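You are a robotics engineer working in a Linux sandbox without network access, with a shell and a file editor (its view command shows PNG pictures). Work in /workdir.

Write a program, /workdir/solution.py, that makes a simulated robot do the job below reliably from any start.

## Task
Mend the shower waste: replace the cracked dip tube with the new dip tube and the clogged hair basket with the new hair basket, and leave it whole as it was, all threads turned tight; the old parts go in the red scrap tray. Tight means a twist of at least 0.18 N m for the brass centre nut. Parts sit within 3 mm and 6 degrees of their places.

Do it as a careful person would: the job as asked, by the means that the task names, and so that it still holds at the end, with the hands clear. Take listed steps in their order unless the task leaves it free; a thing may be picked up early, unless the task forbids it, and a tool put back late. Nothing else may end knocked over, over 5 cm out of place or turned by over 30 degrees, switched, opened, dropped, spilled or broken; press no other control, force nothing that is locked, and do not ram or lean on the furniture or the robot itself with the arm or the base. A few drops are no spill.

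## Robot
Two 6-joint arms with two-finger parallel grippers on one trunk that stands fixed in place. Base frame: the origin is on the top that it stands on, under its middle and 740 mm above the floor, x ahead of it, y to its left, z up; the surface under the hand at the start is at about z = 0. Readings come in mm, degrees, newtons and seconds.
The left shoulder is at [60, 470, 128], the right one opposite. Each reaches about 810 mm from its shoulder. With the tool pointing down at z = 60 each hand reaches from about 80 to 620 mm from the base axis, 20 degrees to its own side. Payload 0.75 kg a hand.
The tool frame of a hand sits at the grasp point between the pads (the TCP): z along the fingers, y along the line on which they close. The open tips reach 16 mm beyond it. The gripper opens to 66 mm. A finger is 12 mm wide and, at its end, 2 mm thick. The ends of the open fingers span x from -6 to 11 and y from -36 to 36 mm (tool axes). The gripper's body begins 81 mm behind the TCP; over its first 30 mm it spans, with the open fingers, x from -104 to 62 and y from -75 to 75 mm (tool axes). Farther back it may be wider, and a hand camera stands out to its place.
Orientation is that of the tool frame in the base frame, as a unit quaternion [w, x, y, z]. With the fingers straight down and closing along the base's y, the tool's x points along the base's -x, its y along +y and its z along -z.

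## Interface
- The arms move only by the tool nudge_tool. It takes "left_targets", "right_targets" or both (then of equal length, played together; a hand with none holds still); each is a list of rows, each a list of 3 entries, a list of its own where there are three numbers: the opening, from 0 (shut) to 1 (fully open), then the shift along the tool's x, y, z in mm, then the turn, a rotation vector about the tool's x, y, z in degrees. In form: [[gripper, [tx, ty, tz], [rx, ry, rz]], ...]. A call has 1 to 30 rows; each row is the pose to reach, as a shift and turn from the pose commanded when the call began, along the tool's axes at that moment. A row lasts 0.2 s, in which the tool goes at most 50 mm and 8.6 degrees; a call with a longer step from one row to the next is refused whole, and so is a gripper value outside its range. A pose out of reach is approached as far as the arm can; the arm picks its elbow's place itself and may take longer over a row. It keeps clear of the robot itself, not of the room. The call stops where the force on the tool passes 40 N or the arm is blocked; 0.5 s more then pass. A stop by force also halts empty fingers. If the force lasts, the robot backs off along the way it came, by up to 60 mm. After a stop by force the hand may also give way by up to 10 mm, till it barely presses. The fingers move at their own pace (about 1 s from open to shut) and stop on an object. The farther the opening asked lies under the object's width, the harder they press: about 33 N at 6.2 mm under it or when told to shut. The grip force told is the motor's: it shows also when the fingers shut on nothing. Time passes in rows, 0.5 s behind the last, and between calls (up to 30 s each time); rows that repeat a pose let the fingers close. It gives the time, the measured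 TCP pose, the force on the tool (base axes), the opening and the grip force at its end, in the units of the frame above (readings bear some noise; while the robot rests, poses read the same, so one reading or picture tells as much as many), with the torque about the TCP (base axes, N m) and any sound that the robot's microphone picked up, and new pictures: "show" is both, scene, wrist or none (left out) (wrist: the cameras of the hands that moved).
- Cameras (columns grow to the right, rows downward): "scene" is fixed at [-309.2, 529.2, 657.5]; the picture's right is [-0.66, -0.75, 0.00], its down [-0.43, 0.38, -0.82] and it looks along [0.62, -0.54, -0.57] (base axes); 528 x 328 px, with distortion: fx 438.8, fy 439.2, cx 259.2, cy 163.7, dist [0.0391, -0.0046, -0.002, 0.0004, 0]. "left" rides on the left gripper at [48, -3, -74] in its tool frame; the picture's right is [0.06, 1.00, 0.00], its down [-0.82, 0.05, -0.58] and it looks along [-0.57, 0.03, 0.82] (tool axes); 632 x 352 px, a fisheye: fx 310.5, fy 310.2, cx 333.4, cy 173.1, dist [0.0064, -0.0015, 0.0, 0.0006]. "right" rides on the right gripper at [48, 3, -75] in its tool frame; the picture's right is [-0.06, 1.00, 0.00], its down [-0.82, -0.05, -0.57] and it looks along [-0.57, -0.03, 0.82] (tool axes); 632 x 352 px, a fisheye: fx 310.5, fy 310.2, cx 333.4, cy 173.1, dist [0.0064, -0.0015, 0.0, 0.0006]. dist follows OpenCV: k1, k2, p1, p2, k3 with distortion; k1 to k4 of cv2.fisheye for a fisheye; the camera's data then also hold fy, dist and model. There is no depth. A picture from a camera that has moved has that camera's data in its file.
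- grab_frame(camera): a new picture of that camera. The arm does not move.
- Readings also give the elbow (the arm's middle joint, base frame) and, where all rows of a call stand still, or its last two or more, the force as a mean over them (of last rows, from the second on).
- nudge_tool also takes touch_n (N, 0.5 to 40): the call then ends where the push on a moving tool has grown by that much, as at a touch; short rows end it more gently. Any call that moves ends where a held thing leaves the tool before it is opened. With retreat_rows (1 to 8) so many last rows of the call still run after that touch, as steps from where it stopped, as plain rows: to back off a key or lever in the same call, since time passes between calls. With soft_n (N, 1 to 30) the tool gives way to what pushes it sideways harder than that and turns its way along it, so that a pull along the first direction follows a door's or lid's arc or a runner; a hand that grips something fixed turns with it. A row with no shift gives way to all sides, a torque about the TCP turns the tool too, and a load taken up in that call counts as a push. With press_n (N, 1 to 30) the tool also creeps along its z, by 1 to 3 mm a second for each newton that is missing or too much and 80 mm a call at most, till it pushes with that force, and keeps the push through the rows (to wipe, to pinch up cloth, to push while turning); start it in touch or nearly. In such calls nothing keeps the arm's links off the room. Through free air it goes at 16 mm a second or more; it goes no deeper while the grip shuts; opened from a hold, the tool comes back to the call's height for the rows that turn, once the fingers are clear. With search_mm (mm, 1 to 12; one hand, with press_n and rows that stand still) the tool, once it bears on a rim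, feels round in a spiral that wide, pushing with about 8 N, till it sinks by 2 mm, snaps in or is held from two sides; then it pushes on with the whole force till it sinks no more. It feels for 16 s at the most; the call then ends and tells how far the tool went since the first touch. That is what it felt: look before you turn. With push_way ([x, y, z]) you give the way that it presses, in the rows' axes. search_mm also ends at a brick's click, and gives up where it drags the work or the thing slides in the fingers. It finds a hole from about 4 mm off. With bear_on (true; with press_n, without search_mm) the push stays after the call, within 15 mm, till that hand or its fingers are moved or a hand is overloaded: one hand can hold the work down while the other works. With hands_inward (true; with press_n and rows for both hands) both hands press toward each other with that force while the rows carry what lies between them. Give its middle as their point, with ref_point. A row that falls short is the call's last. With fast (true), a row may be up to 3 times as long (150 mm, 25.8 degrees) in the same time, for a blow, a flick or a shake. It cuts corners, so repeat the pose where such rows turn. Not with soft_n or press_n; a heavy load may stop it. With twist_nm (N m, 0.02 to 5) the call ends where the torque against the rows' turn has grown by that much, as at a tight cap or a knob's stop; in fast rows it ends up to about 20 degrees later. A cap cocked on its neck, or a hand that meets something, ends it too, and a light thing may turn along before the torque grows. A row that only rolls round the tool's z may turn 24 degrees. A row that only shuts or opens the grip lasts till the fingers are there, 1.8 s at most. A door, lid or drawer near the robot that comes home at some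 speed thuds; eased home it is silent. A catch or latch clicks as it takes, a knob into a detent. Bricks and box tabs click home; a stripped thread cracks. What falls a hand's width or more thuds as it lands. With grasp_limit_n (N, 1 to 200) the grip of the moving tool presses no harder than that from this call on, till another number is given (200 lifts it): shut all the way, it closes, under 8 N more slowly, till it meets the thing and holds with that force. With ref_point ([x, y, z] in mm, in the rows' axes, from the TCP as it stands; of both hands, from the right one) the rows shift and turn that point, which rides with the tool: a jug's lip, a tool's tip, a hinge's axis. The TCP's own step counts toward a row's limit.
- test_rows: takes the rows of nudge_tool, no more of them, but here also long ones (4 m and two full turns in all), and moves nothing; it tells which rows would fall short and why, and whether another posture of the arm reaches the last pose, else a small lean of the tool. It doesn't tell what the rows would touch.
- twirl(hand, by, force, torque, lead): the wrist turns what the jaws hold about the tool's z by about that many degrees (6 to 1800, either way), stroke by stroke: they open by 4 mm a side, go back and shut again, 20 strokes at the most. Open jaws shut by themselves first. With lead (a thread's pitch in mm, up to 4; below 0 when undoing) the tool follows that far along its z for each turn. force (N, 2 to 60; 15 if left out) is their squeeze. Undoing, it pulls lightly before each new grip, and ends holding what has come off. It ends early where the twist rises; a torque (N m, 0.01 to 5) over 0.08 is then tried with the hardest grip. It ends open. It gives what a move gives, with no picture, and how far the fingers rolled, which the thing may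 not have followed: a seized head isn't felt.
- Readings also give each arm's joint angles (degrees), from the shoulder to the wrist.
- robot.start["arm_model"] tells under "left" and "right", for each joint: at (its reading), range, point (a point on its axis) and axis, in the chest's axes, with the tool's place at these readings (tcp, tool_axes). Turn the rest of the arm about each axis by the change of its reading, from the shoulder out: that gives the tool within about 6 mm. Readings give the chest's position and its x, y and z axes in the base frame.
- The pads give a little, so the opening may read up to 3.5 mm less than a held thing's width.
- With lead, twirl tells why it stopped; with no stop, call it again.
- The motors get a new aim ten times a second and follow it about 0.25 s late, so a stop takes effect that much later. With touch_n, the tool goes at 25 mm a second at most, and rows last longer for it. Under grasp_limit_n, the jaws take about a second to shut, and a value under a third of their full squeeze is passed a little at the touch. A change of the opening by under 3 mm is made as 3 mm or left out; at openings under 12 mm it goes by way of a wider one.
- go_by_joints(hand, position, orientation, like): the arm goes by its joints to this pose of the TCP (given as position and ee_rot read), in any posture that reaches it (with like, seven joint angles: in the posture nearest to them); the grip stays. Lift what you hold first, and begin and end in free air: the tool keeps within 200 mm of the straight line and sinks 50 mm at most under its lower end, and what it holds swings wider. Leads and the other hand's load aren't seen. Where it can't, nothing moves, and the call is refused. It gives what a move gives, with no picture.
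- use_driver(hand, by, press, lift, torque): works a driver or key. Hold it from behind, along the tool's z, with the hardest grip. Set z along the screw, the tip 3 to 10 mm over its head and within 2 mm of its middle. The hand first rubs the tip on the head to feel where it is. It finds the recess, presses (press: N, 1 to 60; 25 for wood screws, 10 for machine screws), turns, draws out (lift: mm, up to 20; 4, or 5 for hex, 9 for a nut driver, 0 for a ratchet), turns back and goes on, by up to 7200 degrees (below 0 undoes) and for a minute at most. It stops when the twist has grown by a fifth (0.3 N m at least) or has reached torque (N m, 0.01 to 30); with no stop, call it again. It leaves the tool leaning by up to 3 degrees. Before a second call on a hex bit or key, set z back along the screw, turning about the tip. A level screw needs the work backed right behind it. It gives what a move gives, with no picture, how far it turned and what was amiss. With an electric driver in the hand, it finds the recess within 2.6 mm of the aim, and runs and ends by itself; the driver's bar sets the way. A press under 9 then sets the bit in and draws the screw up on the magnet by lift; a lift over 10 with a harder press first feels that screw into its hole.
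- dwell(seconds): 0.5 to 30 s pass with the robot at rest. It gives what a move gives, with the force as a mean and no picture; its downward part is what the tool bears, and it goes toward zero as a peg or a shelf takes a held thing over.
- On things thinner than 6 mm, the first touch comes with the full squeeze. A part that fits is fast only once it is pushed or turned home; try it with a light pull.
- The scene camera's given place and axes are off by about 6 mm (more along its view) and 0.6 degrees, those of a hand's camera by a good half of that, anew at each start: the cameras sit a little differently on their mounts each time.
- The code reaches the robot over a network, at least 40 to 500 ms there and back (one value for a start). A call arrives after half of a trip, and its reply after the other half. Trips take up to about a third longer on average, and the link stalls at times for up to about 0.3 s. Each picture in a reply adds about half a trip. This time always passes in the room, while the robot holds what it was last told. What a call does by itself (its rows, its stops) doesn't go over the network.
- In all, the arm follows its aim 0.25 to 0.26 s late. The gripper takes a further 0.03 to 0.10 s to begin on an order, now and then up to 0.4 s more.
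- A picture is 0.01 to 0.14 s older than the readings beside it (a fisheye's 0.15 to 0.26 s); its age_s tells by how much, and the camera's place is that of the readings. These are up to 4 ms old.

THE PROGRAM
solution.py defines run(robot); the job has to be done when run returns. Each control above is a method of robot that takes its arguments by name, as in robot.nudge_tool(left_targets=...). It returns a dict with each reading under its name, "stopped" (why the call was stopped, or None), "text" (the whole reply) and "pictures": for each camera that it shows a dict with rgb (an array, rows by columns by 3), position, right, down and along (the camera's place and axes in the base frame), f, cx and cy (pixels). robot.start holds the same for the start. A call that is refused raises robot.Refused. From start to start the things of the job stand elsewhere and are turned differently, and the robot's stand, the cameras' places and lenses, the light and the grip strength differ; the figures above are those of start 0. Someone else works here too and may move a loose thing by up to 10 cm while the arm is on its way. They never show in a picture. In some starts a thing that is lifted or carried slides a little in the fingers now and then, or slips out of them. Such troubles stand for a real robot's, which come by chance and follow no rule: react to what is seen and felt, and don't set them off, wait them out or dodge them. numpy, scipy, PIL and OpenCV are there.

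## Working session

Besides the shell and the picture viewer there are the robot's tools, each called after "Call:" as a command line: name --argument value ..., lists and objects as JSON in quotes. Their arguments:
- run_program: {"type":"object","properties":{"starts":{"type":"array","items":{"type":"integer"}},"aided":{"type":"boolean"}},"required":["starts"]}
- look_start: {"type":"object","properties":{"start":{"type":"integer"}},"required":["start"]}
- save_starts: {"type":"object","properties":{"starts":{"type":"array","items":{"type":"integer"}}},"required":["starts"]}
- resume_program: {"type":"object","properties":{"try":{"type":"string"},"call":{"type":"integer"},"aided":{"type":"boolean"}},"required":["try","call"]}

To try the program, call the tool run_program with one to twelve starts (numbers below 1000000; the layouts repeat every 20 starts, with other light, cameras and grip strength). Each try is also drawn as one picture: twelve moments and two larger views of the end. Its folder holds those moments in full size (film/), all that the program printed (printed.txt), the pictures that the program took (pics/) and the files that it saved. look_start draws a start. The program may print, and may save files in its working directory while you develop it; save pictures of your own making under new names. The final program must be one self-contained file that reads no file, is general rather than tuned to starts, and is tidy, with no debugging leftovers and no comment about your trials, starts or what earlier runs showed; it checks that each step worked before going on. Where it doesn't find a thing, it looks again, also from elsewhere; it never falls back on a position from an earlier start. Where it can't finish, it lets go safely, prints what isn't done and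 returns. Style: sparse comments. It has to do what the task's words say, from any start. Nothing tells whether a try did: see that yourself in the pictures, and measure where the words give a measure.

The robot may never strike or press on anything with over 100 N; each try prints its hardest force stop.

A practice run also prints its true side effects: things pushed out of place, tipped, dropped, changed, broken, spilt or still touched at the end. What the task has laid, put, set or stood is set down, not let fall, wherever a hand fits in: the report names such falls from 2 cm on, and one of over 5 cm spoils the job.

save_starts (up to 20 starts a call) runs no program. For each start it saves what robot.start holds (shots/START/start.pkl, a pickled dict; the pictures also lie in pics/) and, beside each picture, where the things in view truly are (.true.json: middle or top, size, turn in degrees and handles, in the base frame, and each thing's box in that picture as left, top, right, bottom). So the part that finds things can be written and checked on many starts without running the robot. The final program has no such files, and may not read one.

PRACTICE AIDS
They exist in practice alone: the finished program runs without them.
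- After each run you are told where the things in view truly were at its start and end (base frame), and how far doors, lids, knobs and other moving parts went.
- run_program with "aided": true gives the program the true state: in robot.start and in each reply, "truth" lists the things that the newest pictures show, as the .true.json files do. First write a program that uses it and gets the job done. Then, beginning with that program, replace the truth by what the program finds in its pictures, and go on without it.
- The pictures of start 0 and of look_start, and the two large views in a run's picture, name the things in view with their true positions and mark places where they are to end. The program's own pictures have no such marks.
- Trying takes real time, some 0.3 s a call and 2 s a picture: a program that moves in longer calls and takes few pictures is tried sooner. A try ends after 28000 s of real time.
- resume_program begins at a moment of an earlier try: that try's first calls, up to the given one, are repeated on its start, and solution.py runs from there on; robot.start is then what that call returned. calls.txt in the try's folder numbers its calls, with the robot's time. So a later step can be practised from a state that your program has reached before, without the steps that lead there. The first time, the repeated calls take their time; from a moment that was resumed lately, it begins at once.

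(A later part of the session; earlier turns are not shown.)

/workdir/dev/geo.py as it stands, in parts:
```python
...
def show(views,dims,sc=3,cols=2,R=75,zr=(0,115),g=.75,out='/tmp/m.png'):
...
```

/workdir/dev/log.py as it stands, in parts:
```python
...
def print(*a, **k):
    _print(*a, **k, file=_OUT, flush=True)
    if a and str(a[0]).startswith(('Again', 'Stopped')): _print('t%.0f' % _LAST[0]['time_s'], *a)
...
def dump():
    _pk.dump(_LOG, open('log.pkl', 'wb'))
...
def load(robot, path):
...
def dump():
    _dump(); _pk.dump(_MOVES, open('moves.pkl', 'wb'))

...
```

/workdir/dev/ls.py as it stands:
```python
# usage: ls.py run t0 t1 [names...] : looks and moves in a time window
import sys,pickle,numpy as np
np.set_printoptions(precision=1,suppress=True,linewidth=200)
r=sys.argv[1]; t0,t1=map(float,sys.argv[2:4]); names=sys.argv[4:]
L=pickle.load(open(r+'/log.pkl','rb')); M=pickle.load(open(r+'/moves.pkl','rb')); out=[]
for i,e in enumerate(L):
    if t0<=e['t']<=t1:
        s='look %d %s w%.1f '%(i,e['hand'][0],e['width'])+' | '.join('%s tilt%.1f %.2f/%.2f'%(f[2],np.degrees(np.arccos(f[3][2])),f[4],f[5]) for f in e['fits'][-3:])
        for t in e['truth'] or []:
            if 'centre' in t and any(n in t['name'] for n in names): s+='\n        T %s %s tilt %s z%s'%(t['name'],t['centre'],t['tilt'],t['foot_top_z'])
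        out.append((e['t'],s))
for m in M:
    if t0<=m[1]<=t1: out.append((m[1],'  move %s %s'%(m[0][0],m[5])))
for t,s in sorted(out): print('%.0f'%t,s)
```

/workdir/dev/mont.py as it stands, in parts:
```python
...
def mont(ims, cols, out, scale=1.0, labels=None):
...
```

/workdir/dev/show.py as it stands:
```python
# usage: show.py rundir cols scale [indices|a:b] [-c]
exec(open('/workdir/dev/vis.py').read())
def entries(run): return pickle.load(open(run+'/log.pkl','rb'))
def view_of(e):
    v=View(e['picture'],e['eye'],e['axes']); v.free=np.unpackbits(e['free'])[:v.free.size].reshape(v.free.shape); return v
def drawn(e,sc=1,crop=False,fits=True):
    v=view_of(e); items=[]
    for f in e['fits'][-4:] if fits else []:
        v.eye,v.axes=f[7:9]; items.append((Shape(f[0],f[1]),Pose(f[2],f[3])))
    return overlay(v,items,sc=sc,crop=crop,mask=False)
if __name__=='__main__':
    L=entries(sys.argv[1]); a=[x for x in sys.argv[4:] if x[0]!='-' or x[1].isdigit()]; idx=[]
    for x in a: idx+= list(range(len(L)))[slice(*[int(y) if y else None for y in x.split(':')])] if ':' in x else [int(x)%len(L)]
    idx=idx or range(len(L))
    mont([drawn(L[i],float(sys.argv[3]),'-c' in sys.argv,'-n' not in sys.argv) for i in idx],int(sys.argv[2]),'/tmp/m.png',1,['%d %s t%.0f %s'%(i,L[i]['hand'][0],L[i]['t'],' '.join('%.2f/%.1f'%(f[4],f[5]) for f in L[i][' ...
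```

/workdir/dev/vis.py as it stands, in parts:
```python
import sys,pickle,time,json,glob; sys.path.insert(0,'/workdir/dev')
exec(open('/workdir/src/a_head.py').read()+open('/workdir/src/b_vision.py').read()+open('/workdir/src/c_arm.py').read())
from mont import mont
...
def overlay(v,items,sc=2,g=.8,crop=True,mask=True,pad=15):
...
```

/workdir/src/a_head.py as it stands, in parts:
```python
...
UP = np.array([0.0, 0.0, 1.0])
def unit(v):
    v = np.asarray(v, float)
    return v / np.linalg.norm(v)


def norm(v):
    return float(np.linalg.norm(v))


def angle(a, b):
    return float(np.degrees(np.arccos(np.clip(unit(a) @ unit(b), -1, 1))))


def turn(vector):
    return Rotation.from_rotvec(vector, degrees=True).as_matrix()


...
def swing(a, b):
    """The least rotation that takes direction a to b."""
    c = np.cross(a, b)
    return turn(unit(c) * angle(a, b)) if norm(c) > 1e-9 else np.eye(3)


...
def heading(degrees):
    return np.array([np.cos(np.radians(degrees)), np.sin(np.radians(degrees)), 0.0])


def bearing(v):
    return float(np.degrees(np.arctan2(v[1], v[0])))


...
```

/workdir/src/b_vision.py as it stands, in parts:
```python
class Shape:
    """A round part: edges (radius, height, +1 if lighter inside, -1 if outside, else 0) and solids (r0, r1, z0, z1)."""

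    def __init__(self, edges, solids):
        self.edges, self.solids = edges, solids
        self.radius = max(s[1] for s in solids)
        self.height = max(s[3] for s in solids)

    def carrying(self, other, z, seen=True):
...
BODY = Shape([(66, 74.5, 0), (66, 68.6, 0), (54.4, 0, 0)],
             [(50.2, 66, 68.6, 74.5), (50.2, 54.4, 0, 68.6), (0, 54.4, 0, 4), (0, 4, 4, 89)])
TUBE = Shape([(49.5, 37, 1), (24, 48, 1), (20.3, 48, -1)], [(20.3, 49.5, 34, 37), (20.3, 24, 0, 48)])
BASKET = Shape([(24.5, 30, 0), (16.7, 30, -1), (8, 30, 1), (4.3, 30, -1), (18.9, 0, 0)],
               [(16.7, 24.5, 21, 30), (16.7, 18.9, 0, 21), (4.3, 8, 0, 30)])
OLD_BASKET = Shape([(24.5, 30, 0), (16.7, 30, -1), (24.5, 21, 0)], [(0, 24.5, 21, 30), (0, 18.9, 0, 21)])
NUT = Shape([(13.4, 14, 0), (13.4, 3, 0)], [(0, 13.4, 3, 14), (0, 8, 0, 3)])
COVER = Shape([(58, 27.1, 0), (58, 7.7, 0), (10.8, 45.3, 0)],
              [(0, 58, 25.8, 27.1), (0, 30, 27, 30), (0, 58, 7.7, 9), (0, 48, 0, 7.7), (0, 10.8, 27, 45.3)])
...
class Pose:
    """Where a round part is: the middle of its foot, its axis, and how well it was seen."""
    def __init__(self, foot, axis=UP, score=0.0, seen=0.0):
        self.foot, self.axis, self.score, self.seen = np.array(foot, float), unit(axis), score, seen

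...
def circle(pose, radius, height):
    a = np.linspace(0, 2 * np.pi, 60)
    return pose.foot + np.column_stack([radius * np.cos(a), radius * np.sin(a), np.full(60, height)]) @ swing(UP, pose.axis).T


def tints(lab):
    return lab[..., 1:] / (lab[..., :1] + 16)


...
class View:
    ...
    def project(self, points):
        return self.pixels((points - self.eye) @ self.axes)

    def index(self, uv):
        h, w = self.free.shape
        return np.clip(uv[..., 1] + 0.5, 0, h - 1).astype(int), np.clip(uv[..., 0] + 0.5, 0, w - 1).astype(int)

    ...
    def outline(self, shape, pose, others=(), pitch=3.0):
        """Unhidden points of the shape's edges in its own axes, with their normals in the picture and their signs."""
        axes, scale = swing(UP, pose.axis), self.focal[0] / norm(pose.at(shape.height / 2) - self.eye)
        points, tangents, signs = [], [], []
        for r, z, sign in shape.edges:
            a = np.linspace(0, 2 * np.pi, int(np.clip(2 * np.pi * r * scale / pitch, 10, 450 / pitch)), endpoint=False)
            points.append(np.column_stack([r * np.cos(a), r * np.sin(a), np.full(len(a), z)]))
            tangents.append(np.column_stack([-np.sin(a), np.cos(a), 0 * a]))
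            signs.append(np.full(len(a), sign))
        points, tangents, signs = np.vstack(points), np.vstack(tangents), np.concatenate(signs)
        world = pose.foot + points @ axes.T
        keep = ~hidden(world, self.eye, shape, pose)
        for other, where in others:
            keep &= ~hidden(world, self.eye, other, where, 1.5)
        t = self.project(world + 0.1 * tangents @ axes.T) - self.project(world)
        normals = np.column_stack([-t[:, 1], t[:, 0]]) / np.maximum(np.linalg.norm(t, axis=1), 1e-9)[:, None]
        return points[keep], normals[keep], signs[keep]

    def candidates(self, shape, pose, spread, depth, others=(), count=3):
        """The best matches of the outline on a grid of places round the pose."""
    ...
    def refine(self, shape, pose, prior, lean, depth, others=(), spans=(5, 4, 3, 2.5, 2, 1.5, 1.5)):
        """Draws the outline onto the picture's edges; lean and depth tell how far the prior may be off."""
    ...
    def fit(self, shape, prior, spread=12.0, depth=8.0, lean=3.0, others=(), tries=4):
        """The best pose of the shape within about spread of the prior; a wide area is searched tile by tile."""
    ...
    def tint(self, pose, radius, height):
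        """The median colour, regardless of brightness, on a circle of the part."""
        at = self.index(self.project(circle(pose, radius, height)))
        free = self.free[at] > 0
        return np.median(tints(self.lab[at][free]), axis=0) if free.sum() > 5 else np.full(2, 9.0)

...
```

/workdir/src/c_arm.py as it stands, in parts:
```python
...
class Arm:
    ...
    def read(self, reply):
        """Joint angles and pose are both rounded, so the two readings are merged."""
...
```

View /tmp/m.png

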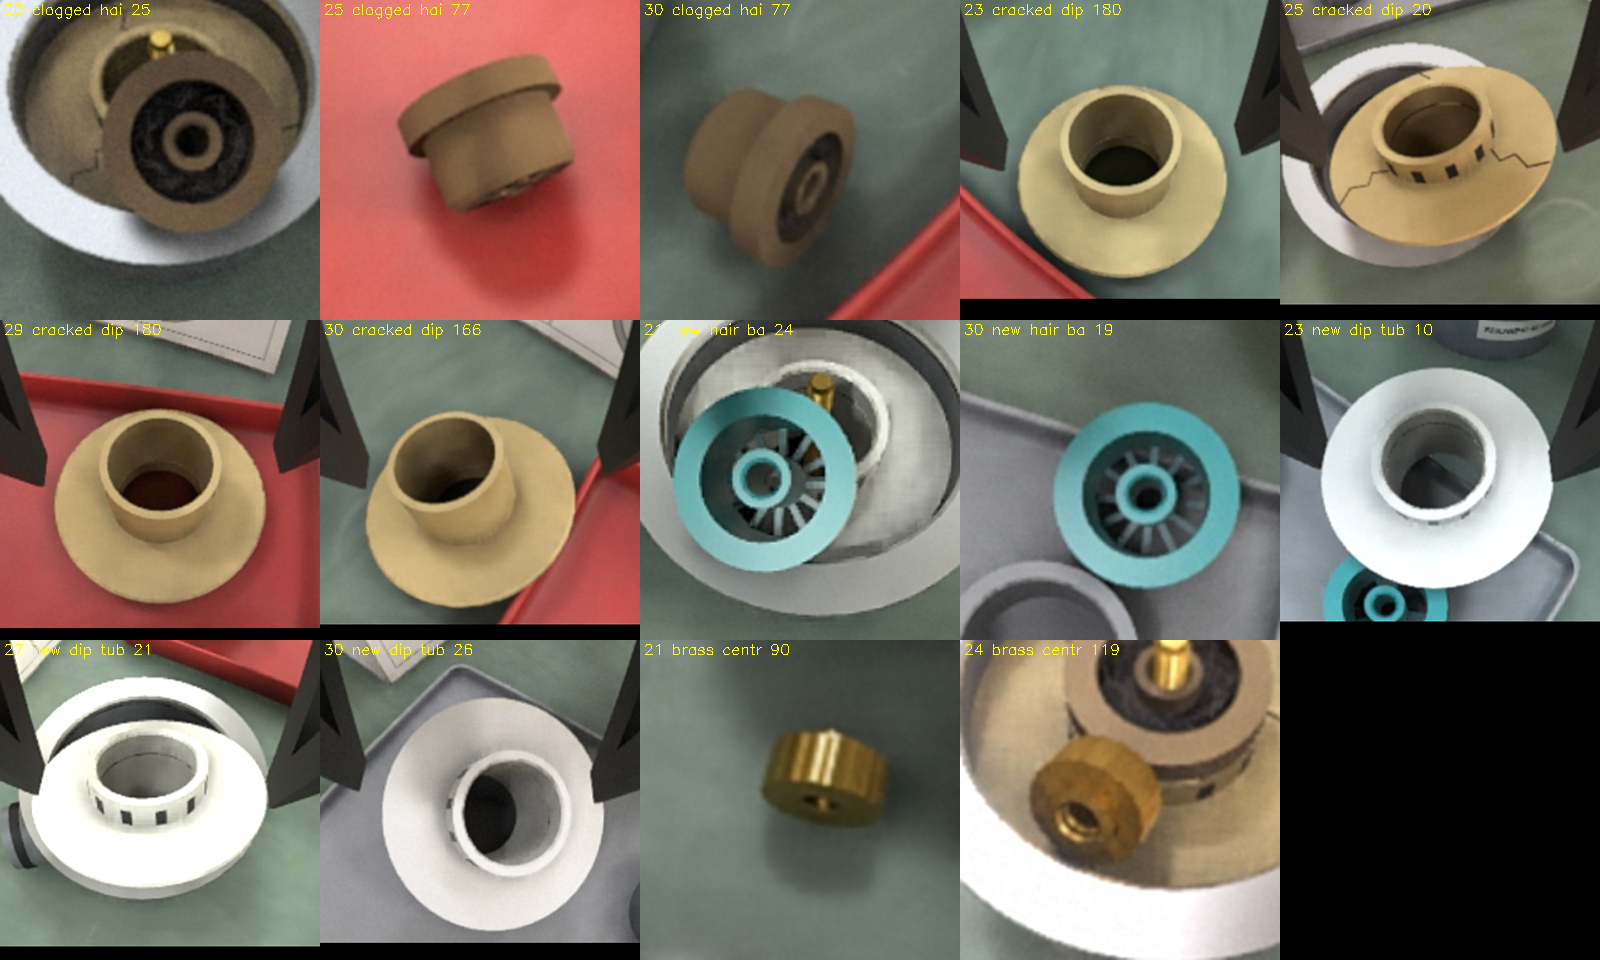

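```bash
cd /workdir && cat > /tmp/nut.py <<'E'
exec(open('/workdir/dev/show.py').read().split("if __name__")[0])
D=pickle.load(open('dev/tipped.pkl','rb')); ims=[]
def crop(e,n,m=8):
    v=view_of(e); t=next(t for t in e['truth'] if t['name']==n and 'centre' in t)
    uv=v.project(np.array(t['centre'],float)); R=int(310*(t['size'][0]*.5+m+8)/norm(t['centre']-v.eye))
    im=cv2.copyMakeBorder(v.rgb,300,300,300,300,0)[int(uv[1])+300-R:int(uv[1])+300+R,int(uv[0])+300-R:int(uv[0])+300+R]
    return (255*(cv2.resize(im,(300,300),interpolation=cv2.INTER_CUBIC)[::-1,::-1]/255.)**.7).astype(np.uint8)
for s,n,L in D[-2:]:
    ims+=[crop(e,n) for e in L[2:]]
L=entries('runs/038_start12')
ims+=[crop(L[i],'brass centre nut') for i in (57,58)]
L=entries('runs/038_start14')
ims+=[crop(L[i],'brass centre nut') for i in (31,33)]
print([t for t in L[33]['truth'] if 'nut' in t['name']])
mont(ims,5,'/tmp/m.png',1,['']*len(ims))
E
python3 /tmp/nut.py
```

```text
[{'name': 'brass centre nut', 'centre': [323.0, 12.0, 68.0], 'size': [27.0, 27.0, 14.0], 'yaw': -70.0, 'tilt': 90, 'foot_top_z': [49.0, 87.0]}]
```

View /tmp/m.png

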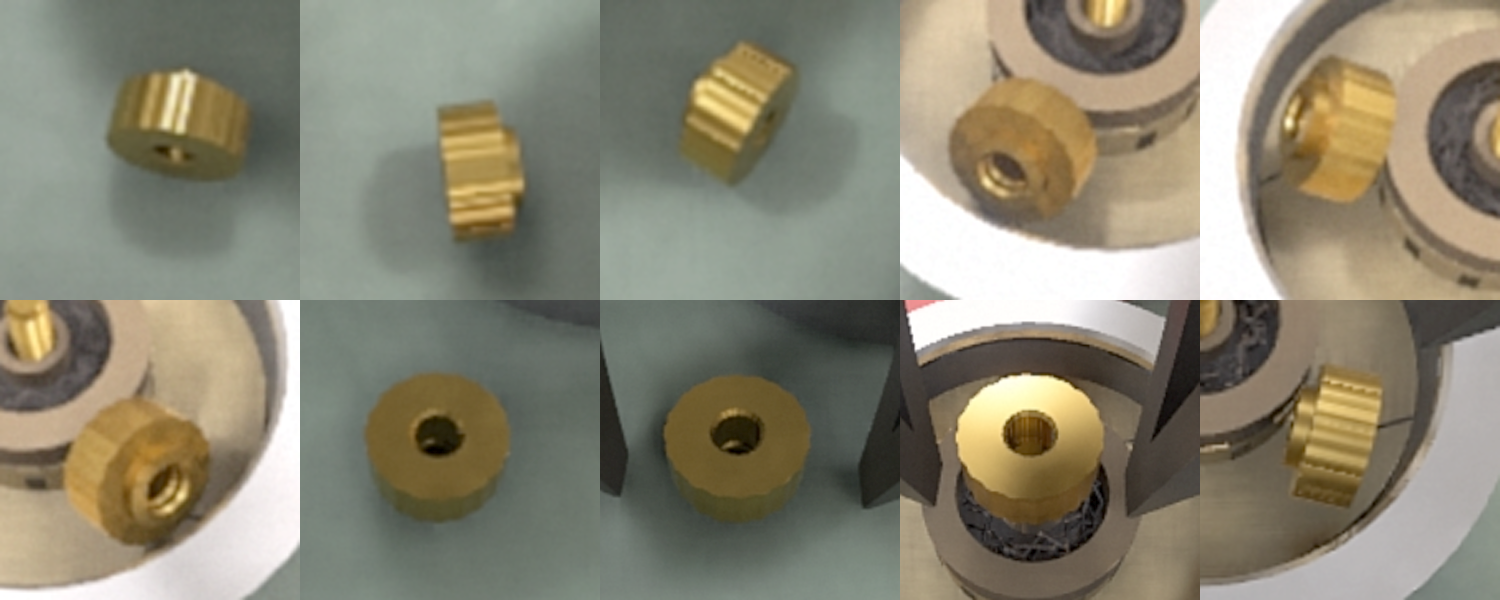

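```bash
cd /workdir && cat > dev/mkdrops.py <<'E'
exec(open('/workdir/dev/show.py').read().split("if __name__")[0])
import re
TRUE = {'cover': 'chrome waste cover', 'nut': 'brass centre nut', 'clogged basket': 'clogged hair basket', 'cracked tube': 'cracked dip tube', 'new tube': 'new dip tube', 'new basket': 'new hair basket'}
RING = {'nut':(NUT,9,14),'clogged basket':(OLD_BASKET,20.5,30),'cracked tube':(TUBE,37,37),'new tube':(TUBE,37,37),'new basket':(BASKET,20.5,30),'cover':(COVER,40,28)}
D=[]
for s in (20,21,23,24,25,27,29,30):
    L=entries('runs/039_start%d'%s)
    for l in open('runs/039_start%d/dev.txt'%s):
        m=re.match(r'LANDED (.*) from \[(.*?)\] (.*) look (\d+)',l)
        if not m or m[3]=='None': continue
        n,i=m[1],int(m[4]); t=next(t for t in L[i]['truth'] if t['name']==TRUE[n] and 'centre' in t)
        sh,r,z=RING[n]; tint=None
        for e in L[i-1::-1]:
            f=[f for f in e['fits'] if f[0]==sh.edges and f[4]>.4]
            if f and e['hand']==L[i]['hand']:
                v=view_of(e); tint=v.tint(Pose(*f[-1][2:4]),r,z); break
        body=[f for e in L[:i] for f in e['fits'] if f[0][0][0]==66 and f[4]>.5][-1]
        D.append(dict(s=s,name=n,at=np.array(m[2].split(),float),truth=t,tint=tint,waste=body[2],views=[{k:v for k,v in e.items() if k not in('fits',)} for e in L[i:i+(5 if t['tilt']>=6 else 1)]]))
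pickle.dump(D,open('dev/drops.pkl','wb'))
for n in RING:
    if n=='cover': continue
    print(n)
    for d in D:
        if d['name']!=n: continue
        v=view_of(d['views'][0]); t=d['truth']; c=np.array(t['centre'],float)
        uv=v.project(c); R=310*t['size'][0]*.42/norm(c-v.eye)
        yy,xx=np.mgrid[:352,:632]; m=(np.hypot(xx-uv[0],yy-uv[1])<R)&(v.free>0)
        T=tints(v.lab[m]); print('  ',d['s'],t['tilt'],d['tint'],np.median(T,0),'d50/75 %.2f %.2f'%tuple(np.percentile(np.linalg.norm(T-d['tint'],axis=1),[50,75])),'L',np.percentile(v.lab[m][:,0],[25,75]).round(),'bg',np.median(tints(v.lab[v.free>0]),0),np.median(v.lab[v.free>0][:,0]).round())
E
python3 dev/mkdrops.py | cut -c1-130
```

```text
nut
   21 90 [0.08 0.59] [-0.06  0.36] d50/75 0.28 0.53 L [31. 50.] bg [-0.04  0.08] 50.0
   23 0 [0.04 0.57] [0.   0.55] d50/75 0.04 0.06 L [45. 61.] bg [-0.12  0.03] 55.0
   23 0 [0.02 0.56] [0.01 0.55] d50/75 0.02 0.04 L [42. 56.] bg [-0.12  0.03] 51.0
   23 0 [0.02 0.56] [0.01 0.55] d50/75 0.02 0.03 L [42. 55.] bg [-0.12  0.03] 50.0
   24 119 [0.07 0.58] [0.16 0.53] d50/75 0.12 0.16 L [37. 49.] bg [-0.07  0.06] 71.0
   29 0 [0.09 0.59] [-0.05  0.28] d50/75 0.35 0.45 L [87. 98.] bg [-0.08  0.08] 53.0
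   29 0 [0.09 0.6 ] [-0.06  0.4 ] d50/75 0.26 0.35 L [77. 88.] bg [-0.08  0.08] 47.0
clogged basket
   20 0 [0.06 0.27] [0.05 0.26] d50/75 0.05 0.12 L [14. 38.] bg [-0.06  0.06] 44.0
   20 25 [0.06 0.28] [0.05 0.22] d50/75 0.06 0.17 L [10. 38.] bg [-0.09  0.06] 44.0
   21 0 [0.07 0.29] [0.06 0.26] d50/75 0.05 0.11 L [16. 44.] bg [-0.02  0.08] 48.0
   21 0 [0.07 0.28] [0.06 0.25] d50/75 0.06 0.20 L [13. 41.] bg [-0.01  0.08] 47.0
   23 0 [0.04 0.25] [0.03 0.22] d50/75 0.04 0.12 L [18. 47.] bg [-0.12  0.05] 56.0
   24 0 [0.1  0.29] [0.08 0.24] d50/75 0.05 0.16 L [19. 54.] bg [-0.    0.07] 64.0
   24 0 [0.1 0.3] [0.08 0.24] d50/75 0.06 0.16 L [21. 58.] bg [-0.04  0.07] 67.0
   25 77 [0.12 0.34] [0.14 0.37] d50/75 0.04 0.18 L [33. 48.] bg [0.01 0.14] 57.0
   27 0 [0.06 0.28] [0.05 0.25] d50/75 0.06 0.20 L [16. 45.] bg [-0.04  0.08] 53.0
   29 0 [0.08 0.29] [0.07 0.24] d50/75 0.05 0.13 L [12. 37.] bg [-0.09  0.08] 45.0
   30 0 [0.08 0.3 ] [0.07 0.29] d50/75 0.05 0.10 L [21. 43.] bg [-0.07  0.09] 48.0
   30 0 [0.09 0.31] [0.07 0.25] d50/75 0.07 0.14 L [25. 42.] bg [-0.06  0.09] 46.0
   30 77 [0.07 0.27] [0.08 0.28] d50/75 0.03 0.09 L [33. 42.] bg [-0.07  0.09] 49.0
cracked tube
   21 0 [0.02 0.33] [0.02 0.29] d50/75 0.05 0.14 L [25. 63.] bg [-0.02  0.08] 47.0
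   21 0 [0.02 0.3 ] [0.02 0.32] d50/75 0.03 0.08 L [41. 76.] bg [-0.    0.08] 50.0
   23 180 [-0.01  0.3 ] [-0.02  0.32] d50/75 0.03 0.08 L [48. 71.] bg [-0.13  0.05] 59.0
   24 0 [0.04 0.33] [0.04 0.3 ] d50/75 0.05 0.09 L [44. 76.] bg [-0.01  0.06] 69.0
   24 0 [0.04 0.31] [0.04 0.28] d50/75 0.06 0.14 L [59. 88.] bg [-0.01  0.06] 72.0
   25 20 [0.06 0.38] [0.05 0.36] d50/75 0.06 0.10 L [47. 89.] bg [-0.06  0.13] 64.0
   27 0 [0.01 0.32] [0.01 0.31] d50/75 0.02 0.05 L [38. 76.] bg [-0.01  0.08] 56.0
   29 0 [0.03 0.35] [0.03 0.32] d50/75 0.04 0.05 L [38. 59.] bg [-0.01  0.08] 53.0
   29 180 [0.03 0.33] [0.04 0.34] d50/75 0.03 0.09 L [29. 63.] bg [-0.03  0.08] 49.0
   30 166 [0.03 0.35] [0.03 0.35] d50/75 0.03 0.08 L [48. 64.] bg [-0.02  0.09] 48.0
new tube
   20 0 [0.   0.06] [0.   0.05] d50/75 0.01 0.02 L [60. 94.] bg [-0.03  0.09] 51.0
   20 0 [0.   0.06] [0.   0.05] d50/75 0.01 0.02 L [60. 93.] bg [-0.02  0.09] 52.0
   21 2 [-0.02  0.06] [-0.02  0.04] d50/75 0.02 0.03 L [57. 98.] bg [-0.04  0.09] 54.0
   21 2 [-0.02  0.06] [-0.02  0.04] d50/75 0.03 0.05 L [ 61. 100.] bg [-0.03  0.09] 59.0
   23 10 [-0.01  0.05] [-0.02 -0.01] d50/75 0.06 0.06 L [52. 98.] bg [-0.04  0.02] 52.0
   24 0 [-0.01  0.03] [-0.01  0.  ] d50/75 0.03 0.03 L [67. 98.] bg [-0.02  0.05] 68.0
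   24 0 [-0.    0.03] [-0.01  0.  ] d50/75 0.03 0.03 L [69. 99.] bg [-0.02  0.05] 69.0
   25 0 [0.03 0.09] [0.   0.06] d50/75 0.05 0.08 L [70. 99.] bg [-0.    0.13] 65.0
   25 0 [0.03 0.09] [0.01 0.05] d50/75 0.05 0.06 L [67. 98.] bg [-0.    0.15] 61.0
   27 0 [-0.02  0.05] [-0.02  0.04] d50/75 0.03 0.05 L [ 63. 100.] bg [-0.04  0.09] 61.0
   27 21 [-0.02  0.07] [-0.02  0.06] d50/75 0.02 0.04 L [57. 99.] bg [-0.1  0.1] 57.0
   29 0 [-0.02  0.01] [-0.02 -0.  ] d50/75 0.02 0.02 L [54. 94.] bg [-0.03  0.05] 54.0
   29 0 [-0.02  0.01] [-0.02 -0.  ] d50/75 0.02 0.02 L [62. 98.] bg [-0.03  0.05] 56.0
   30 0 [0.   0.03] [0.   0.03] d50/75 0.01 0.02 L [52. 89.] bg [-0.01  0.08] 50.0
   30 26 [0.   0.04] [0.01 0.03] d50/75 0.01 0.02 L [41. 90.] bg [-0.02  0.08] 52.0
new basket
   20 0 [-0.28 -0.07] [-0.32 -0.1 ] d50/75 0.07 0.09 L [22. 57.] bg [-0.    0.09] 53.0
   20 0 [-0.3 -0.1] [-0.33 -0.1 ] d50/75 0.04 0.07 L [20. 51.] bg [-0.    0.09] 48.0
   21 0 [-0.36 -0.09] [-0.35 -0.09] d50/75 0.03 0.05 L [20. 62.] bg [-0.12  0.1 ] 56.0
   21 24 [-0.36 -0.09] [-0.17 -0.03] d50/75 0.20 0.27 L [33. 85.] bg [-0.05  0.1 ] 54.0
   23 0 [-0.29 -0.17] [-0.28 -0.14] d50/75 0.05 0.09 L [17. 47.] bg [-0.13  0.03] 57.0
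   24 3 [-0.22 -0.08] [-0.32 -0.14] d50/75 0.12 0.14 L [24. 73.] bg [-0.02  0.05] 70.0
   24 3 [-0.23 -0.08] [-0.32 -0.14] d50/75 0.11 0.13 L [21. 69.] bg [-0.02  0.05] 66.0
   27 0 [-0.35 -0.09] [-0.35 -0.09] d50/75 0.02 0.04 L [19. 62.] bg [-0.11  0.1 ] 60.0
   27 4 [-0.35 -0.09] [-0.3  -0.07] d50/75 0.06 0.09 L [22. 63.] bg [-0.1  0.1] 52.0
   27 0 [-0.32 -0.08] [-0.36 -0.09] d50/75 0.04 0.08 L [20. 63.] bg [-0.06  0.1 ] 58.0
   29 0 [-0.31 -0.13] [-0.32 -0.14] d50/75 0.03 0.05 L [17. 60.] bg [-0.02  0.05] 56.0
   29 0 [-0.31 -0.13] [-0.32 -0.14] d50/75 0.03 0.05 L [18. 63.] bg [-0.02  0.05] 57.0
   30 19 [-0.27 -0.09] [-0.18 -0.08] d50/75 0.09 0.12 L [22. 66.] bg [-0.03  0.08] 48.0
```

```bash
cd /workdir && python3 - <<'E'
def sub(f,a,b,n=1):
    s=open(f).read(); assert s.count(a)>=1,(f,a); open(f,'w').write(s.replace(a,b,n))
f='src/b_vision.py'
sub(f,'''    def __init__(self, edges, solids):
        self.edges, self.solids = edges, solids
        self.radius = max(s[1] for s in solids)
        self.height = max(s[3] for s in solids)
''','''    def __init__(self, edges, solids, walls=False):
        self.edges, self.solids, self.walls = edges, solids, walls
        self.radius = max(s[1] for s in solids)
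        self.height = max(s[3] for s in solids)

    def all_round(self, *rims):
        """The same part with the further rims and the walls that show when it is tipped."""
        return Shape([(r, z, 0) for r, z, *_ in self.edges + list(rims)], self.solids, True)

    def bottom(self, pose):
        lean = norm(pose.axis[:2])
        return min(pose.at(z)[2] - r * lean for _, r, *heights in self.solids for z in heights)

    def gap(self, pose, points):
        """How near the points come to the part."""
        q = (points - pose.foot) @ swing(UP, pose.axis)
        r, z = np.hypot(q[:, 0], q[:, 1]), q[:, 2]
        return min(np.max([r0 - r, r - r1, z0 - z, z - z1], axis=0).min() for r0, r1, z0, z1 in self.solids)
''')
sub(f,'''            signs.append(np.full(len(a), sign))
''','''            signs.append(np.full(len(a), sign))
        eye = (self.eye - pose.foot) @ axes
        for _, r, z0, z1 in shape.solids * shape.walls:
            z = np.arange(z0 + 1, z1, pitch / scale)
            for side in (1, -1):
                way = bearing(eye) + side * np.degrees(np.arccos(r / max(r, norm(eye[:2]))))
                points.append(r * heading(way) + z[:, None] * UP)
                tangents.append(np.tile(UP, (len(z), 1)))
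                signs.append(np.zeros(len(z), int))
''')
sub('src/a_head.py','''    return turn(unit(c) * angle(a, b)) if norm(c) > 1e-9 else np.eye(3)''','''    return turn(unit(c if norm(c) > 1e-9 else [1, 0, 0]) * angle(a, b))''')
E
cat > dev/t_any.py <<'E'
exec(open('/workdir/dev/show.py').read().split("if __name__")[0])
ROUND={'nut':NUT.all_round((8,0),(4.7,14),(4.7,0)),'clogged basket':OLD_BASKET.all_round((18.9,0),(8,30)),'new basket':BASKET.all_round((24.5,21)),'cracked tube':TUBE.all_round((49.5,34),(24,0),(20.3,0)),'cover':COVER.all_round()}
ROUND['new tube']=ROUND['cracked tube']
TINT={'nut':(0.06,0.52),'clogged basket':(0.08,0.29),'cracked tube':(0.03,0.33),'new tube':(0,0.04),'new basket':(-0.3,-0.1),'cover':None}
def axes_set(step):
    return [turn(t*heading(a))@UP for t in np.linspace(0,180,round(180/step)+1) for a in np.linspace(0,360,max(1,round(360*np.sin(np.radians(t))/step)),endpoint=False)]
def share(v,sh,p,tint):
    pts=np.vstack([circle(p,r1-1.5,z)[::4] for _,r1,z0,z1 in sh.solids for z in (z0+1,z1-1)])
    at=v.index(v.project(pts)); free=v.free[at]>0
    return np.mean(np.linalg.norm(tints(v.lab[at][free])-tint,axis=1)<0.2) if free.sum()>5 else 0
def guesses(v,sh,tint,middle,spread,depth,step,others=(),keep=12):
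    n=max(0,int(np.ceil((spread-30)/50))); found=[]
    for tile in np.mgrid[-n:n+1,-n:n+1,0:1].reshape(3,-1).T*50.0:
        if norm(tile)<spread+30:
            for ax in axes_set(step):
                found+=v.candidates(sh,Pose(middle+tile-ax*sh.height/2,ax),26 if n else spread,depth,others,1)
    found=[p for p in found if sh.bottom(p)>-15]
    found=sorted(found,key=lambda p:-p.score)[:30*keep]
    found=sorted(found,key=lambda p:-p.score*share(v,sh,p,tint))[:keep]
    fits=[v.refine(sh,p,p,20,15,others) for p in found]
    for p in fits: p.score*=min(1,p.seen/0.5)*share(v,sh,p,tint)**.5
    return sorted(fits,key=lambda p:-p.score)
D=pickle.load(open('dev/drops.pkl','rb'))
if __name__=='__main__' and sys.argv[1]=='near':
    ims=[];tags=[]
    for d in D:
        if len(d['views'])<5: continue
        t0=time.time(); sh=ROUND[d['name']]; c=np.array(d['truth']['centre'],float); others=[(BODY,Pose(d['waste']))]
        V=[view_of(e) for e in d['views'][2:]]; res=[]
        for v in V:
            for p in guesses(v,sh,TINT[d['name']],c+[5,-5,6],12,14,24,others,8)[:4]:
                F=[p if w is v else w.fit(sh,p,4,5,8,others,1) for w in V]
                res.append((np.mean([f.score*min(1,f.seen/.5) if f is not p else f.score for f in F]),F))
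        res.sort(key=lambda r:-r[0]); sc,F=res[0]
        alt=next((r for r in res if angle(r[1][0].axis,F[0].axis)>40),(0,))[0]
        print(d['s'],d['name'],d['truth']['tilt'],'sc %.2f alt %.2f'%(sc,alt),[round(angle(f.axis,UP)) for f in F],*[(f.at(sh.height/2)-c).round() for f in F],'%.1fs'%(time.time()-t0))
        ims.append(cv2.resize(overlay(V[0],[(sh,F[0])],sc=3,mask=False),(300,300))); tags.append(d['name'])
    mont(ims,5,'/tmp/m.png',1,tags)
if __name__=='__main__' and sys.argv[1]=='wide':
    for d in D[int(sys.argv[2])::2]:
        if d['name']=='cover' or (len(d['views'])<5 and d['name']!='nut'): continue
        t0=time.time(); sh=ROUND[d['name']]; c=np.array(d['truth']['centre'],float); v=view_of(d['views'][0])
        G=guesses(v,sh,TINT[d['name']],np.r_[d['at'][:2],50],130,42,45,[(BODY,Pose(d['waste']))],16)
        ok=[norm(np.cross(p.at(sh.height/2)-c,unit(c-v.eye)))<sh.radius*.6 for p in G]
        print(d['s'],d['name'],d['truth']['tilt'],ok[0],'%.2f'%G[0].score,round(angle(G[0].axis,UP)),(G[0].at(sh.height/2)-c).round(),'good %.2f bad %.2f'%(max([p.score for p,o in zip(G,ok) if o],default=0),max([p.score for p,o in zip(G,ok) if not o],default=0)),'%.1fs'%(time.time()-t0),flush=True)
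E
export OMP_NUM_THREADS=1 OPENBLAS_NUM_THREADS=1; python3 dev/t_any.py near
```

```text
20 clogged basket 25 sc 0.73 alt 0.31 [24, 25, 25] [10. -1. -1.] [ 9. -1. -0.] [ 9. -0.  0.] 3.8s
21 nut 90 sc 0.63 alt 0.42 [90, 91, 90] [ 8.  4. -3.] [ 7.  3. -3.] [ 8.  3. -3.] 2.2s
21 new basket 24 sc 0.79 alt 0.35 [24, 24, 24] [ 7.  3. -0.] [7. 3. 0.] [ 7.  3. -0.] 4.4s
23 cracked tube 180 sc 0.70 alt 0.39 [180, 179, 180] [-1. -2. -1.] [-2. -2. -1.] [-1. -2. -1.] 8.2s
23 new tube 10 sc 0.68 alt 0.26 [9, 10, 9] [ 1. -1. -1.] [ 1. -0. -1.] [ 1. -1. -1.] 7.6s
24 nut 119 sc 0.66 alt 0.62 [61, 61, 61] [-3.  3. -2.] [-3.  3. -1.] [-3.  3. -2.] 2.2s
25 clogged basket 77 sc 0.68 alt 0.23 [77, 77, 77] [ 7.  3. -0.] [6. 3. 0.] [ 7.  2. -1.] 3.8s
25 cracked tube 20 sc 0.68 alt 0.28 [21, 21, 20] [ 3.  1. -1.] [ 2.  1. -1.] [ 3.  1. -1.] 8.3s
27 new tube 21 sc 0.64 alt 0.24 [21, 21, 21] [ 2.  4. -1.] [ 3.  4. -1.] [ 3.  5. -1.] 7.5s
29 cracked tube 180 sc 0.72 alt 0.40 [180, 180, 180] [-3. -2. -1.] [-3. -2. -1.] [-3. -2. -1.] 8.0s
30 clogged basket 77 sc 0.63 alt 0.40 [76, 76, 77] [-9.  2. -2.] [-9.  2. -2.] [-9.  2. -2.] 3.3s
30 cracked tube 166 sc 0.65 alt 0.15 [166, 165, 166] [-10.   3.   0.] [-10.   3.  -0.] [-10.   2.   1.] 8.0s
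30 new tube 26 sc 0.69 alt 0.22 [26, 26, 27] [-9.  0. -3.] [-9.  1. -3.] [-9.  0. -3.] 7.6s
30 new basket 19 sc 0.78 alt 0.30 [20, 20, 20] [-10.   2.  -1.] [-11.   2.  -1.] [-10.   2.  -1.] 3.7s
```

View /tmp/m.png

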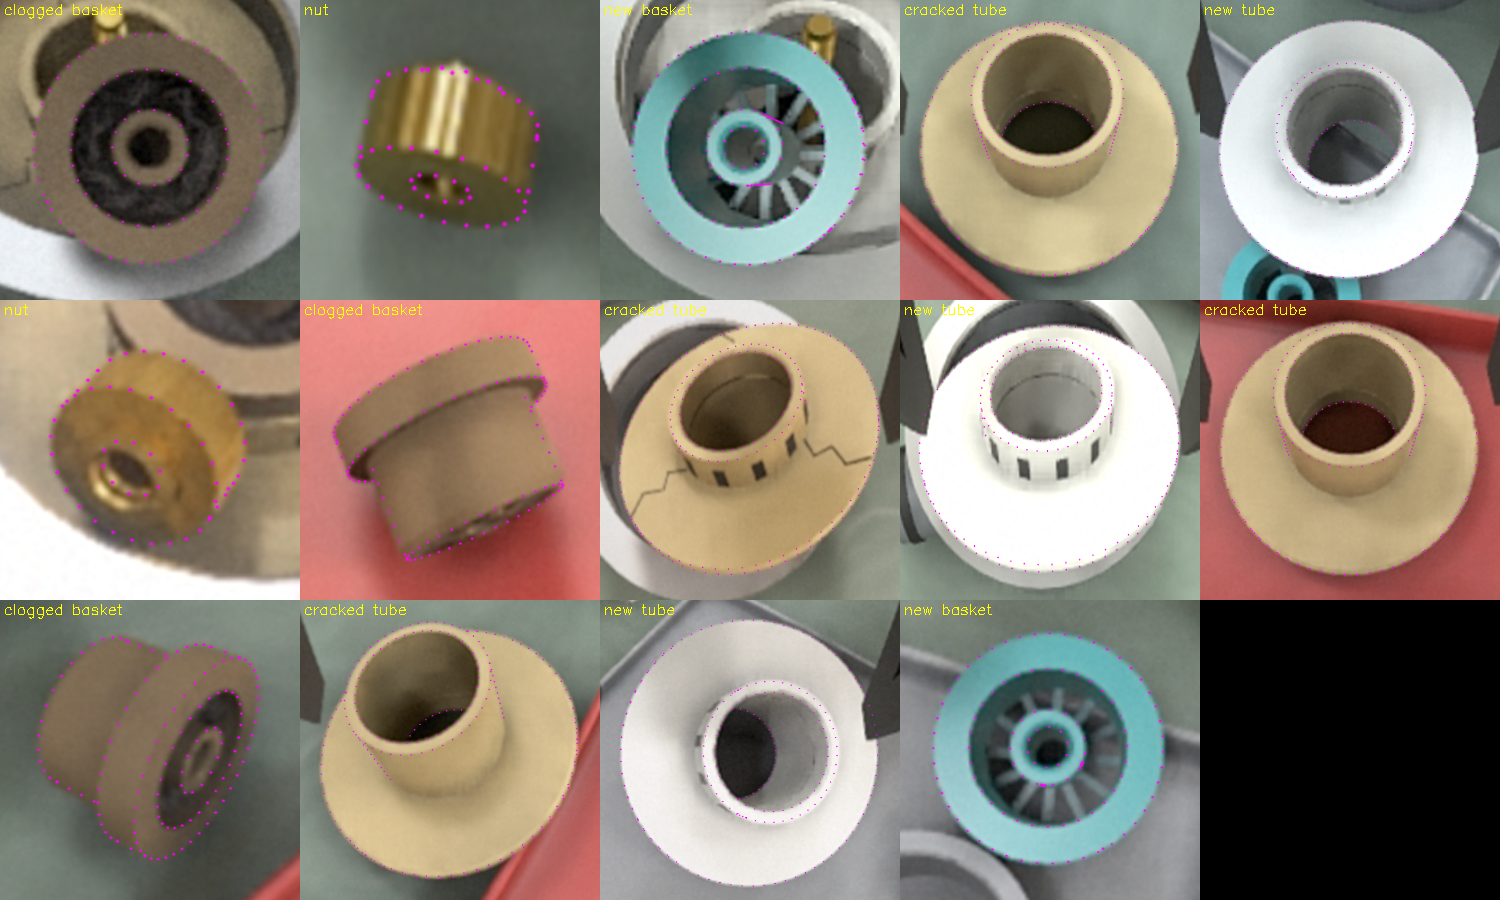

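```bash
cd /workdir && export OMP_NUM_THREADS=1 OPENBLAS_NUM_THREADS=1; (python3 dev/t_any.py wide 0 > /tmp/w0.txt &  python3 dev/t_any.py wide 1 > /tmp/w1.txt; wait); cat /tmp/w0.txt /tmp/w1.txt
cat > /tmp/flip.py <<'E'
__name__='x'
exec(open('/workdir/dev/t_any.py').read())
sets=[]
for d in D:
    if d['name']=='nut' and len(d['views'])==5:
        V=[view_of(e) for e in d['views'][2:]]; c=np.array(d['truth']['centre'],float); sh=ROUND['nut']
        p=guesses(V[0],sh,TINT['nut'],c,12,14,24,(),8)[0]
        if abs(angle(p.axis,UP)-d['truth']['tilt'])>20: p=Pose(p.at(17),-p.axis)
        sets+=[(v,p) for v in V]
for r in ['038_start%d'%s for s in (1,6,7,8,11,12,13,15,16,18)]:
    for e in entries('runs/'+r):
        f=[f for f in e['fits'] if f[0]==NUT.edges and f[4]>.4 and f[2][2]<5 and e['width']>60 and e['position'][2]<100]
        if f: sets.append((view_of(e),Pose(*f[0][2:4])))
for rims in ([(8,0),(4.7,14),(4.7,0)],[(8,0),(4.7,14),(4.7,0),(4.7,14),(4.7,0)],[(4.7,14),(4.7,0)]*2,[(4.7,14),(5.3,0)]*2,[(8,0)]+[(4.7,14),(5.3,0)]*3,[(7.5,0)]+[(4.5,14),(4.5,0)]*3):
    sh=NUT.all_round(*rims); out=[]
    for v,p in sets:
        a=v.refine(sh,p,p,8,5); q=Pose(p.at(17),-p.axis); b=v.refine(sh,q,q,8,5); out.append(a.score-b.score)
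    print(rims[:3],len(rims),(100*np.array(out)).round().astype(int))
E
python3 /tmp/flip.py
```

```text
21 nut 90 False 0.54 90 [ 8.  3. -6.] good 0.35 bad 0.54 2.3s
21 new basket 24 True 0.79 24 [ 7.  3. -0.] good 0.79 bad 0.41 5.1s
23 nut 0 True 0.70 25 [ 3. -5. -6.] good 0.70 bad 0.00 2.2s
23 new tube 10 True 0.83 9 [ 1.  1. -0.] good 0.83 bad 0.50 12.6s
24 nut 119 True 0.53 32 [-8. -3. 12.] good 0.53 bad 0.35 2.2s
25 cracked tube 20 True 0.39 175 [  1.  19. -21.] good 0.39 bad 0.00 12.6s
27 new tube 21 True 0.40 139 [16.  2.  2.] good 0.40 bad 0.28 11.1s
29 nut 0 True 0.32 28 [-1.  3. -8.] good 0.32 bad 0.26 2.3s
29 cracked tube 180 True 0.84 180 [-3. -2. -3.] good 0.84 bad 0.24 13.7s
30 cracked tube 166 True 0.71 166 [-9.  3. -1.] good 0.71 bad 0.20 13.1s
30 new tube 26 True 0.82 26 [-10.   0.  -2.] good 0.82 bad 0.30 12.4s
20 clogged basket 25 True 0.69 39 [11.  5. -5.] good 0.69 bad 0.39 4.7s
23 nut 0 True 0.74 2 [ 3. -1. -3.] good 0.74 bad 0.00 2.2s
23 nut 0 True 0.72 25 [ 4. -5. -9.] good 0.72 bad 0.00 2.2s
23 cracked tube 180 True 0.74 180 [-1. -2. -4.] good 0.74 bad 0.00 14.0s
25 clogged basket 77 True 0.57 77 [ 6.  3. -3.] good 0.57 bad 0.12 4.9s
29 nut 0 True 0.54 15 [-0. -0. -2.] good 0.54 bad 0.00 2.5s
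30 clogged basket 77 False 0.48 138 [-56. 128.  23.] good 0.00 bad 0.48 4.5s
30 new basket 19 True 0.73 9 [-10.   5.  -3.] good 0.73 bad 0.00 5.3s
[(8, 0), (4.7, 14), (4.7, 0)] 3 [13 24  7 -5 -2 -4 20 20 18 20 22 17 19 22 21 22 21 19]
[(8, 0), (4.7, 14), (4.7, 0)] 5 [12 31  0 -2  0 -1 21 21 18 21 23 18 19 25 24 24 22 20]
[(4.7, 14), (4.7, 0), (4.7, 14)] 4 [ 6 24 -3  3  0  3 11 10  9 11 13  8  9 15 16 14 13 11]
[(4.7, 14), (5.3, 0), (4.7, 14)] 4 [ 7 27 -2 15 -1  8 11 10  7 13 14 10 10 15 13 12 13 14]
[(8, 0), (4.7, 14), (5.3, 0)] 7 [13 21 -6 13 -1  7 21 20 18 24 26 16 19 25 25 22 23 23]
[(7.5, 0), (4.5, 14), (4.5, 0)] 7 [13 23 -1  3  2  2 29 28 26 23 25 18 20 30 30 23 30 29]
```

```bash
cd /workdir && grep -n "" runs/039_start24/dev.txt | grep -v "     T" | sed -n '/scrap clogged/,/scrap cracked/p' | cut -c1-170 | head -40; python3 - <<'E'
import pickle
L=pickle.load(open('runs/039_start24/log.pkl','rb')); last=None
for i,e in enumerate(L):
    t=[(t['centre'],t['yaw']) for t in e['truth'] if t['name']=='red scrap tray' and 'centre' in t]
    if t and t!=last: print(i,round(e['t']),e['hand'],e['position'].round(),t,[(t['centre']) for t in e['truth'] if 'nut' in t['name'] and 'centre' in t]); last=t
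E
cat > /tmp/share.py <<'E'
__name__='x'
exec(open('/workdir/dev/t_any.py').read())
TINT['nut']=(0.05,0.52)
def share(v,sh,p,tint):
    pts=np.vstack([circle(p,r1-1.5,z)[::4] for _,r1,z0,z1 in sh.solids for z in (z0+1,z1-1)])
    at=v.index(v.project(pts)); free=v.free[at]>0
    return np.mean(np.linalg.norm(tints(v.lab[at][free])-tint,axis=1)<0.13+0.25*norm(tint)) if free.sum()>5 else 0
R={}
for r in glob.glob('runs/038_*')+['runs/039_start29']:
    for e in entries(r):
        v=None
        for f in e['fits']:
            for sh,names in ((NUT,['nut']),(OLD_BASKET,['clogged basket']),(BASKET,['new basket']),(TUBE,['cracked tube' if e['hand']=='right' else 'new tube'])):
                if f[0]==sh.edges and f[4]>.45:
                    v=v or view_of(e); v.eye,v.axes=f[7:9]; n=names[0]
                    R.setdefault(n,[]).append((round(share(v,sh,Pose(*f[2:4]),TINT[n]),2),r[-2:],round(e['t']),round(share(v,sh,Pose(*f[2:4]),TINT['new tube' if n!='new tube' else 'cracked tube']),2)))
for n,l in R.items(): print(n,len(l),sorted(l)[:5],'other max',max(x[3] for x in l))
E
python3 /tmp/share.py | sed 's/np.float64//g'
```

```text
39:187 t417 scrap clogged basket
40:189 t422 take right clogged basket
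41:lift [-0.3 -0.5 11. ] [ 0.8  0.4 -1. ]
42:tray (array([ 276., -304.,    4.]), np.float64(15.0)) (array([ 276., -288.,    4.]), np.float64(18.0))
43:  ! 205 450.1 right heard: thud
44:  SLIP clogged basket [ 231.6 -331.2  112.6]
45:LANDED clogged basket from [ 231.8 -331.1  112.7] ([246.0, -383.0, 19.0], 'tilt', 0, [4.0, 34.0], 'r 330') look 48
46:Again: the clogged basket got away.
47:[s3.pkl call 211]
48:211 t459 scrap clogged basket
49:stand [ 243.9 -383.7    0.2] 0.18 yaw 0
50:214 t464 take right clogged basket
51:Again: the clogged basket could not be gripped.
52:[s3.pkl call 223]
53:223 t479 scrap clogged basket
54:225 t482 search right clogged basket
55:stand [ 332.4 -304.1    0.1] 0.21 yaw 0
56:231 t493 take right clogged basket
57:  SLIP clogged basket [ 336.  -301.6   96.6]
58:LANDED clogged basket from [ 336.  -301.5   96.9] ([334.0, -294.0, 19.0], 'tilt', 0, [4.0, 34.0], 'r 230') look 55
59:Again: the clogged basket got away.
60:[s3.pkl call 247]
61:247 t518 scrap clogged basket
62:[s4.pkl call 247]
63:247 t518 scrap cracked tube
0 3 left [250. 110. 249.] [([275.0, -305.0, 14.0], -76.0)] []
51 482 right [ 233. -388.   81.] [([309.0, -261.0, 14.0], -65.0)] []
new tube 103 [((0.95), '12', 428, (0.05)), ((0.95), '13', 476, (0.02)), ((0.95), '16', 463, (0.02)), ((0.95), 't6', 478, (0.05)), ((0.97), '16', 472, (0.03))] other max 0.17
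new basket 107 [((0.84), 't7', 467, (0.18)), ((0.85), 't7', 460, (0.16)), ((0.85), 't7', 463, (0.16)), ((0.88), '18', 474, (0.13)), ((0.88), '18', 476, (0.14))] other max 0.18
nut 321 [((0.18), '14', 299, (0.63)), ((0.18), '14', 299, (0.63)), ((0.2), '14', 299, (0.67)), ((0.8), '11', 604, (0.0)), ((0.8), '11', 617, (0.0))] other max 0.67
clogged basket 53 [((0.78), 't8', 331, (0.17)), ((0.79), '29', 508, (0.23)), ((0.79), 't8', 335, (0.21)), ((0.79), 't8', 345, (0.23)), ((0.8), 't8', 350, (0.21))] other max 0.25
cracked tube 65 [((0.83), 't1', 391, (0.0)), ((0.85), '12', 317, (0.17)), ((0.85), '12', 376, (0.0)), ((0.85), '18', 323, (0.15)), ((0.86), 't7', 372, (0.0))] other max 0.17
```

```bash
cd /workdir && python3 dev/ls.py runs/039_start24 458 484 "red scrap" clogged | cut -c1-150; python3 dev/show.py runs/039_start24 3 .8 49 50 51 -n
```

```text
459 look 48 r w66.0 
        T clogged hair basket [246.0, -383.0, 19.0] tilt 0 z[4.0, 34.0]
        T red scrap tray [275.0, -305.0, 14.0] tilt 0 z[0.0, 28.0]
461   move r [ 231.5 -387.8  140.4]
463   move r [ 232.8 -388.8   79.3]
464 look 49 r w66.0 [ 245.8 -382.5    4.9] tilt0.4 0.86/1.00 | [ 243.9 -383.7    0.2] tilt0.0 0.18/1.00
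        T clogged hair basket [246.0, -383.0, 19.0] tilt 0 z[4.0, 34.0]
        T red scrap tray [275.0, -305.0, 14.0] tilt 0 z[0.0, 28.0]
466   move r [ 247.9 -380.    69.2]
467   move r [ 248.9 -380.2   65.4]
470   move r [ 248.2 -381.6   44.2]
471   move r [ 248.1 -381.4   44.5]
472 look 50 r w66.0 [ 246.3 -382.1    4.6] tilt0.4 0.84/1.00
        T clogged hair basket [246.0, -383.0, 19.0] tilt 0 z[4.0, 34.0]
        T red scrap tray [275.0, -305.0, 14.0] tilt 0 z[0.0, 28.0]
476   move r [ 247.7 -381.2   45.4]
479   move r [ 247.4 -380.8   79.1]
480   move r [ 233.4 -387.7   81. ]
482 look 51 r w65.6 [ 249.5 -373.1    5.3] tilt0.6 0.15/1.00
        T clogged hair basket [336.0, -305.0, 19.0] tilt 0 z[4.0, 34.0]
        T red scrap tray [309.0, -261.0, 14.0] tilt 0 z[0.0, 28.0]
484   move r [ 231.5 -388.1  139.5]
```

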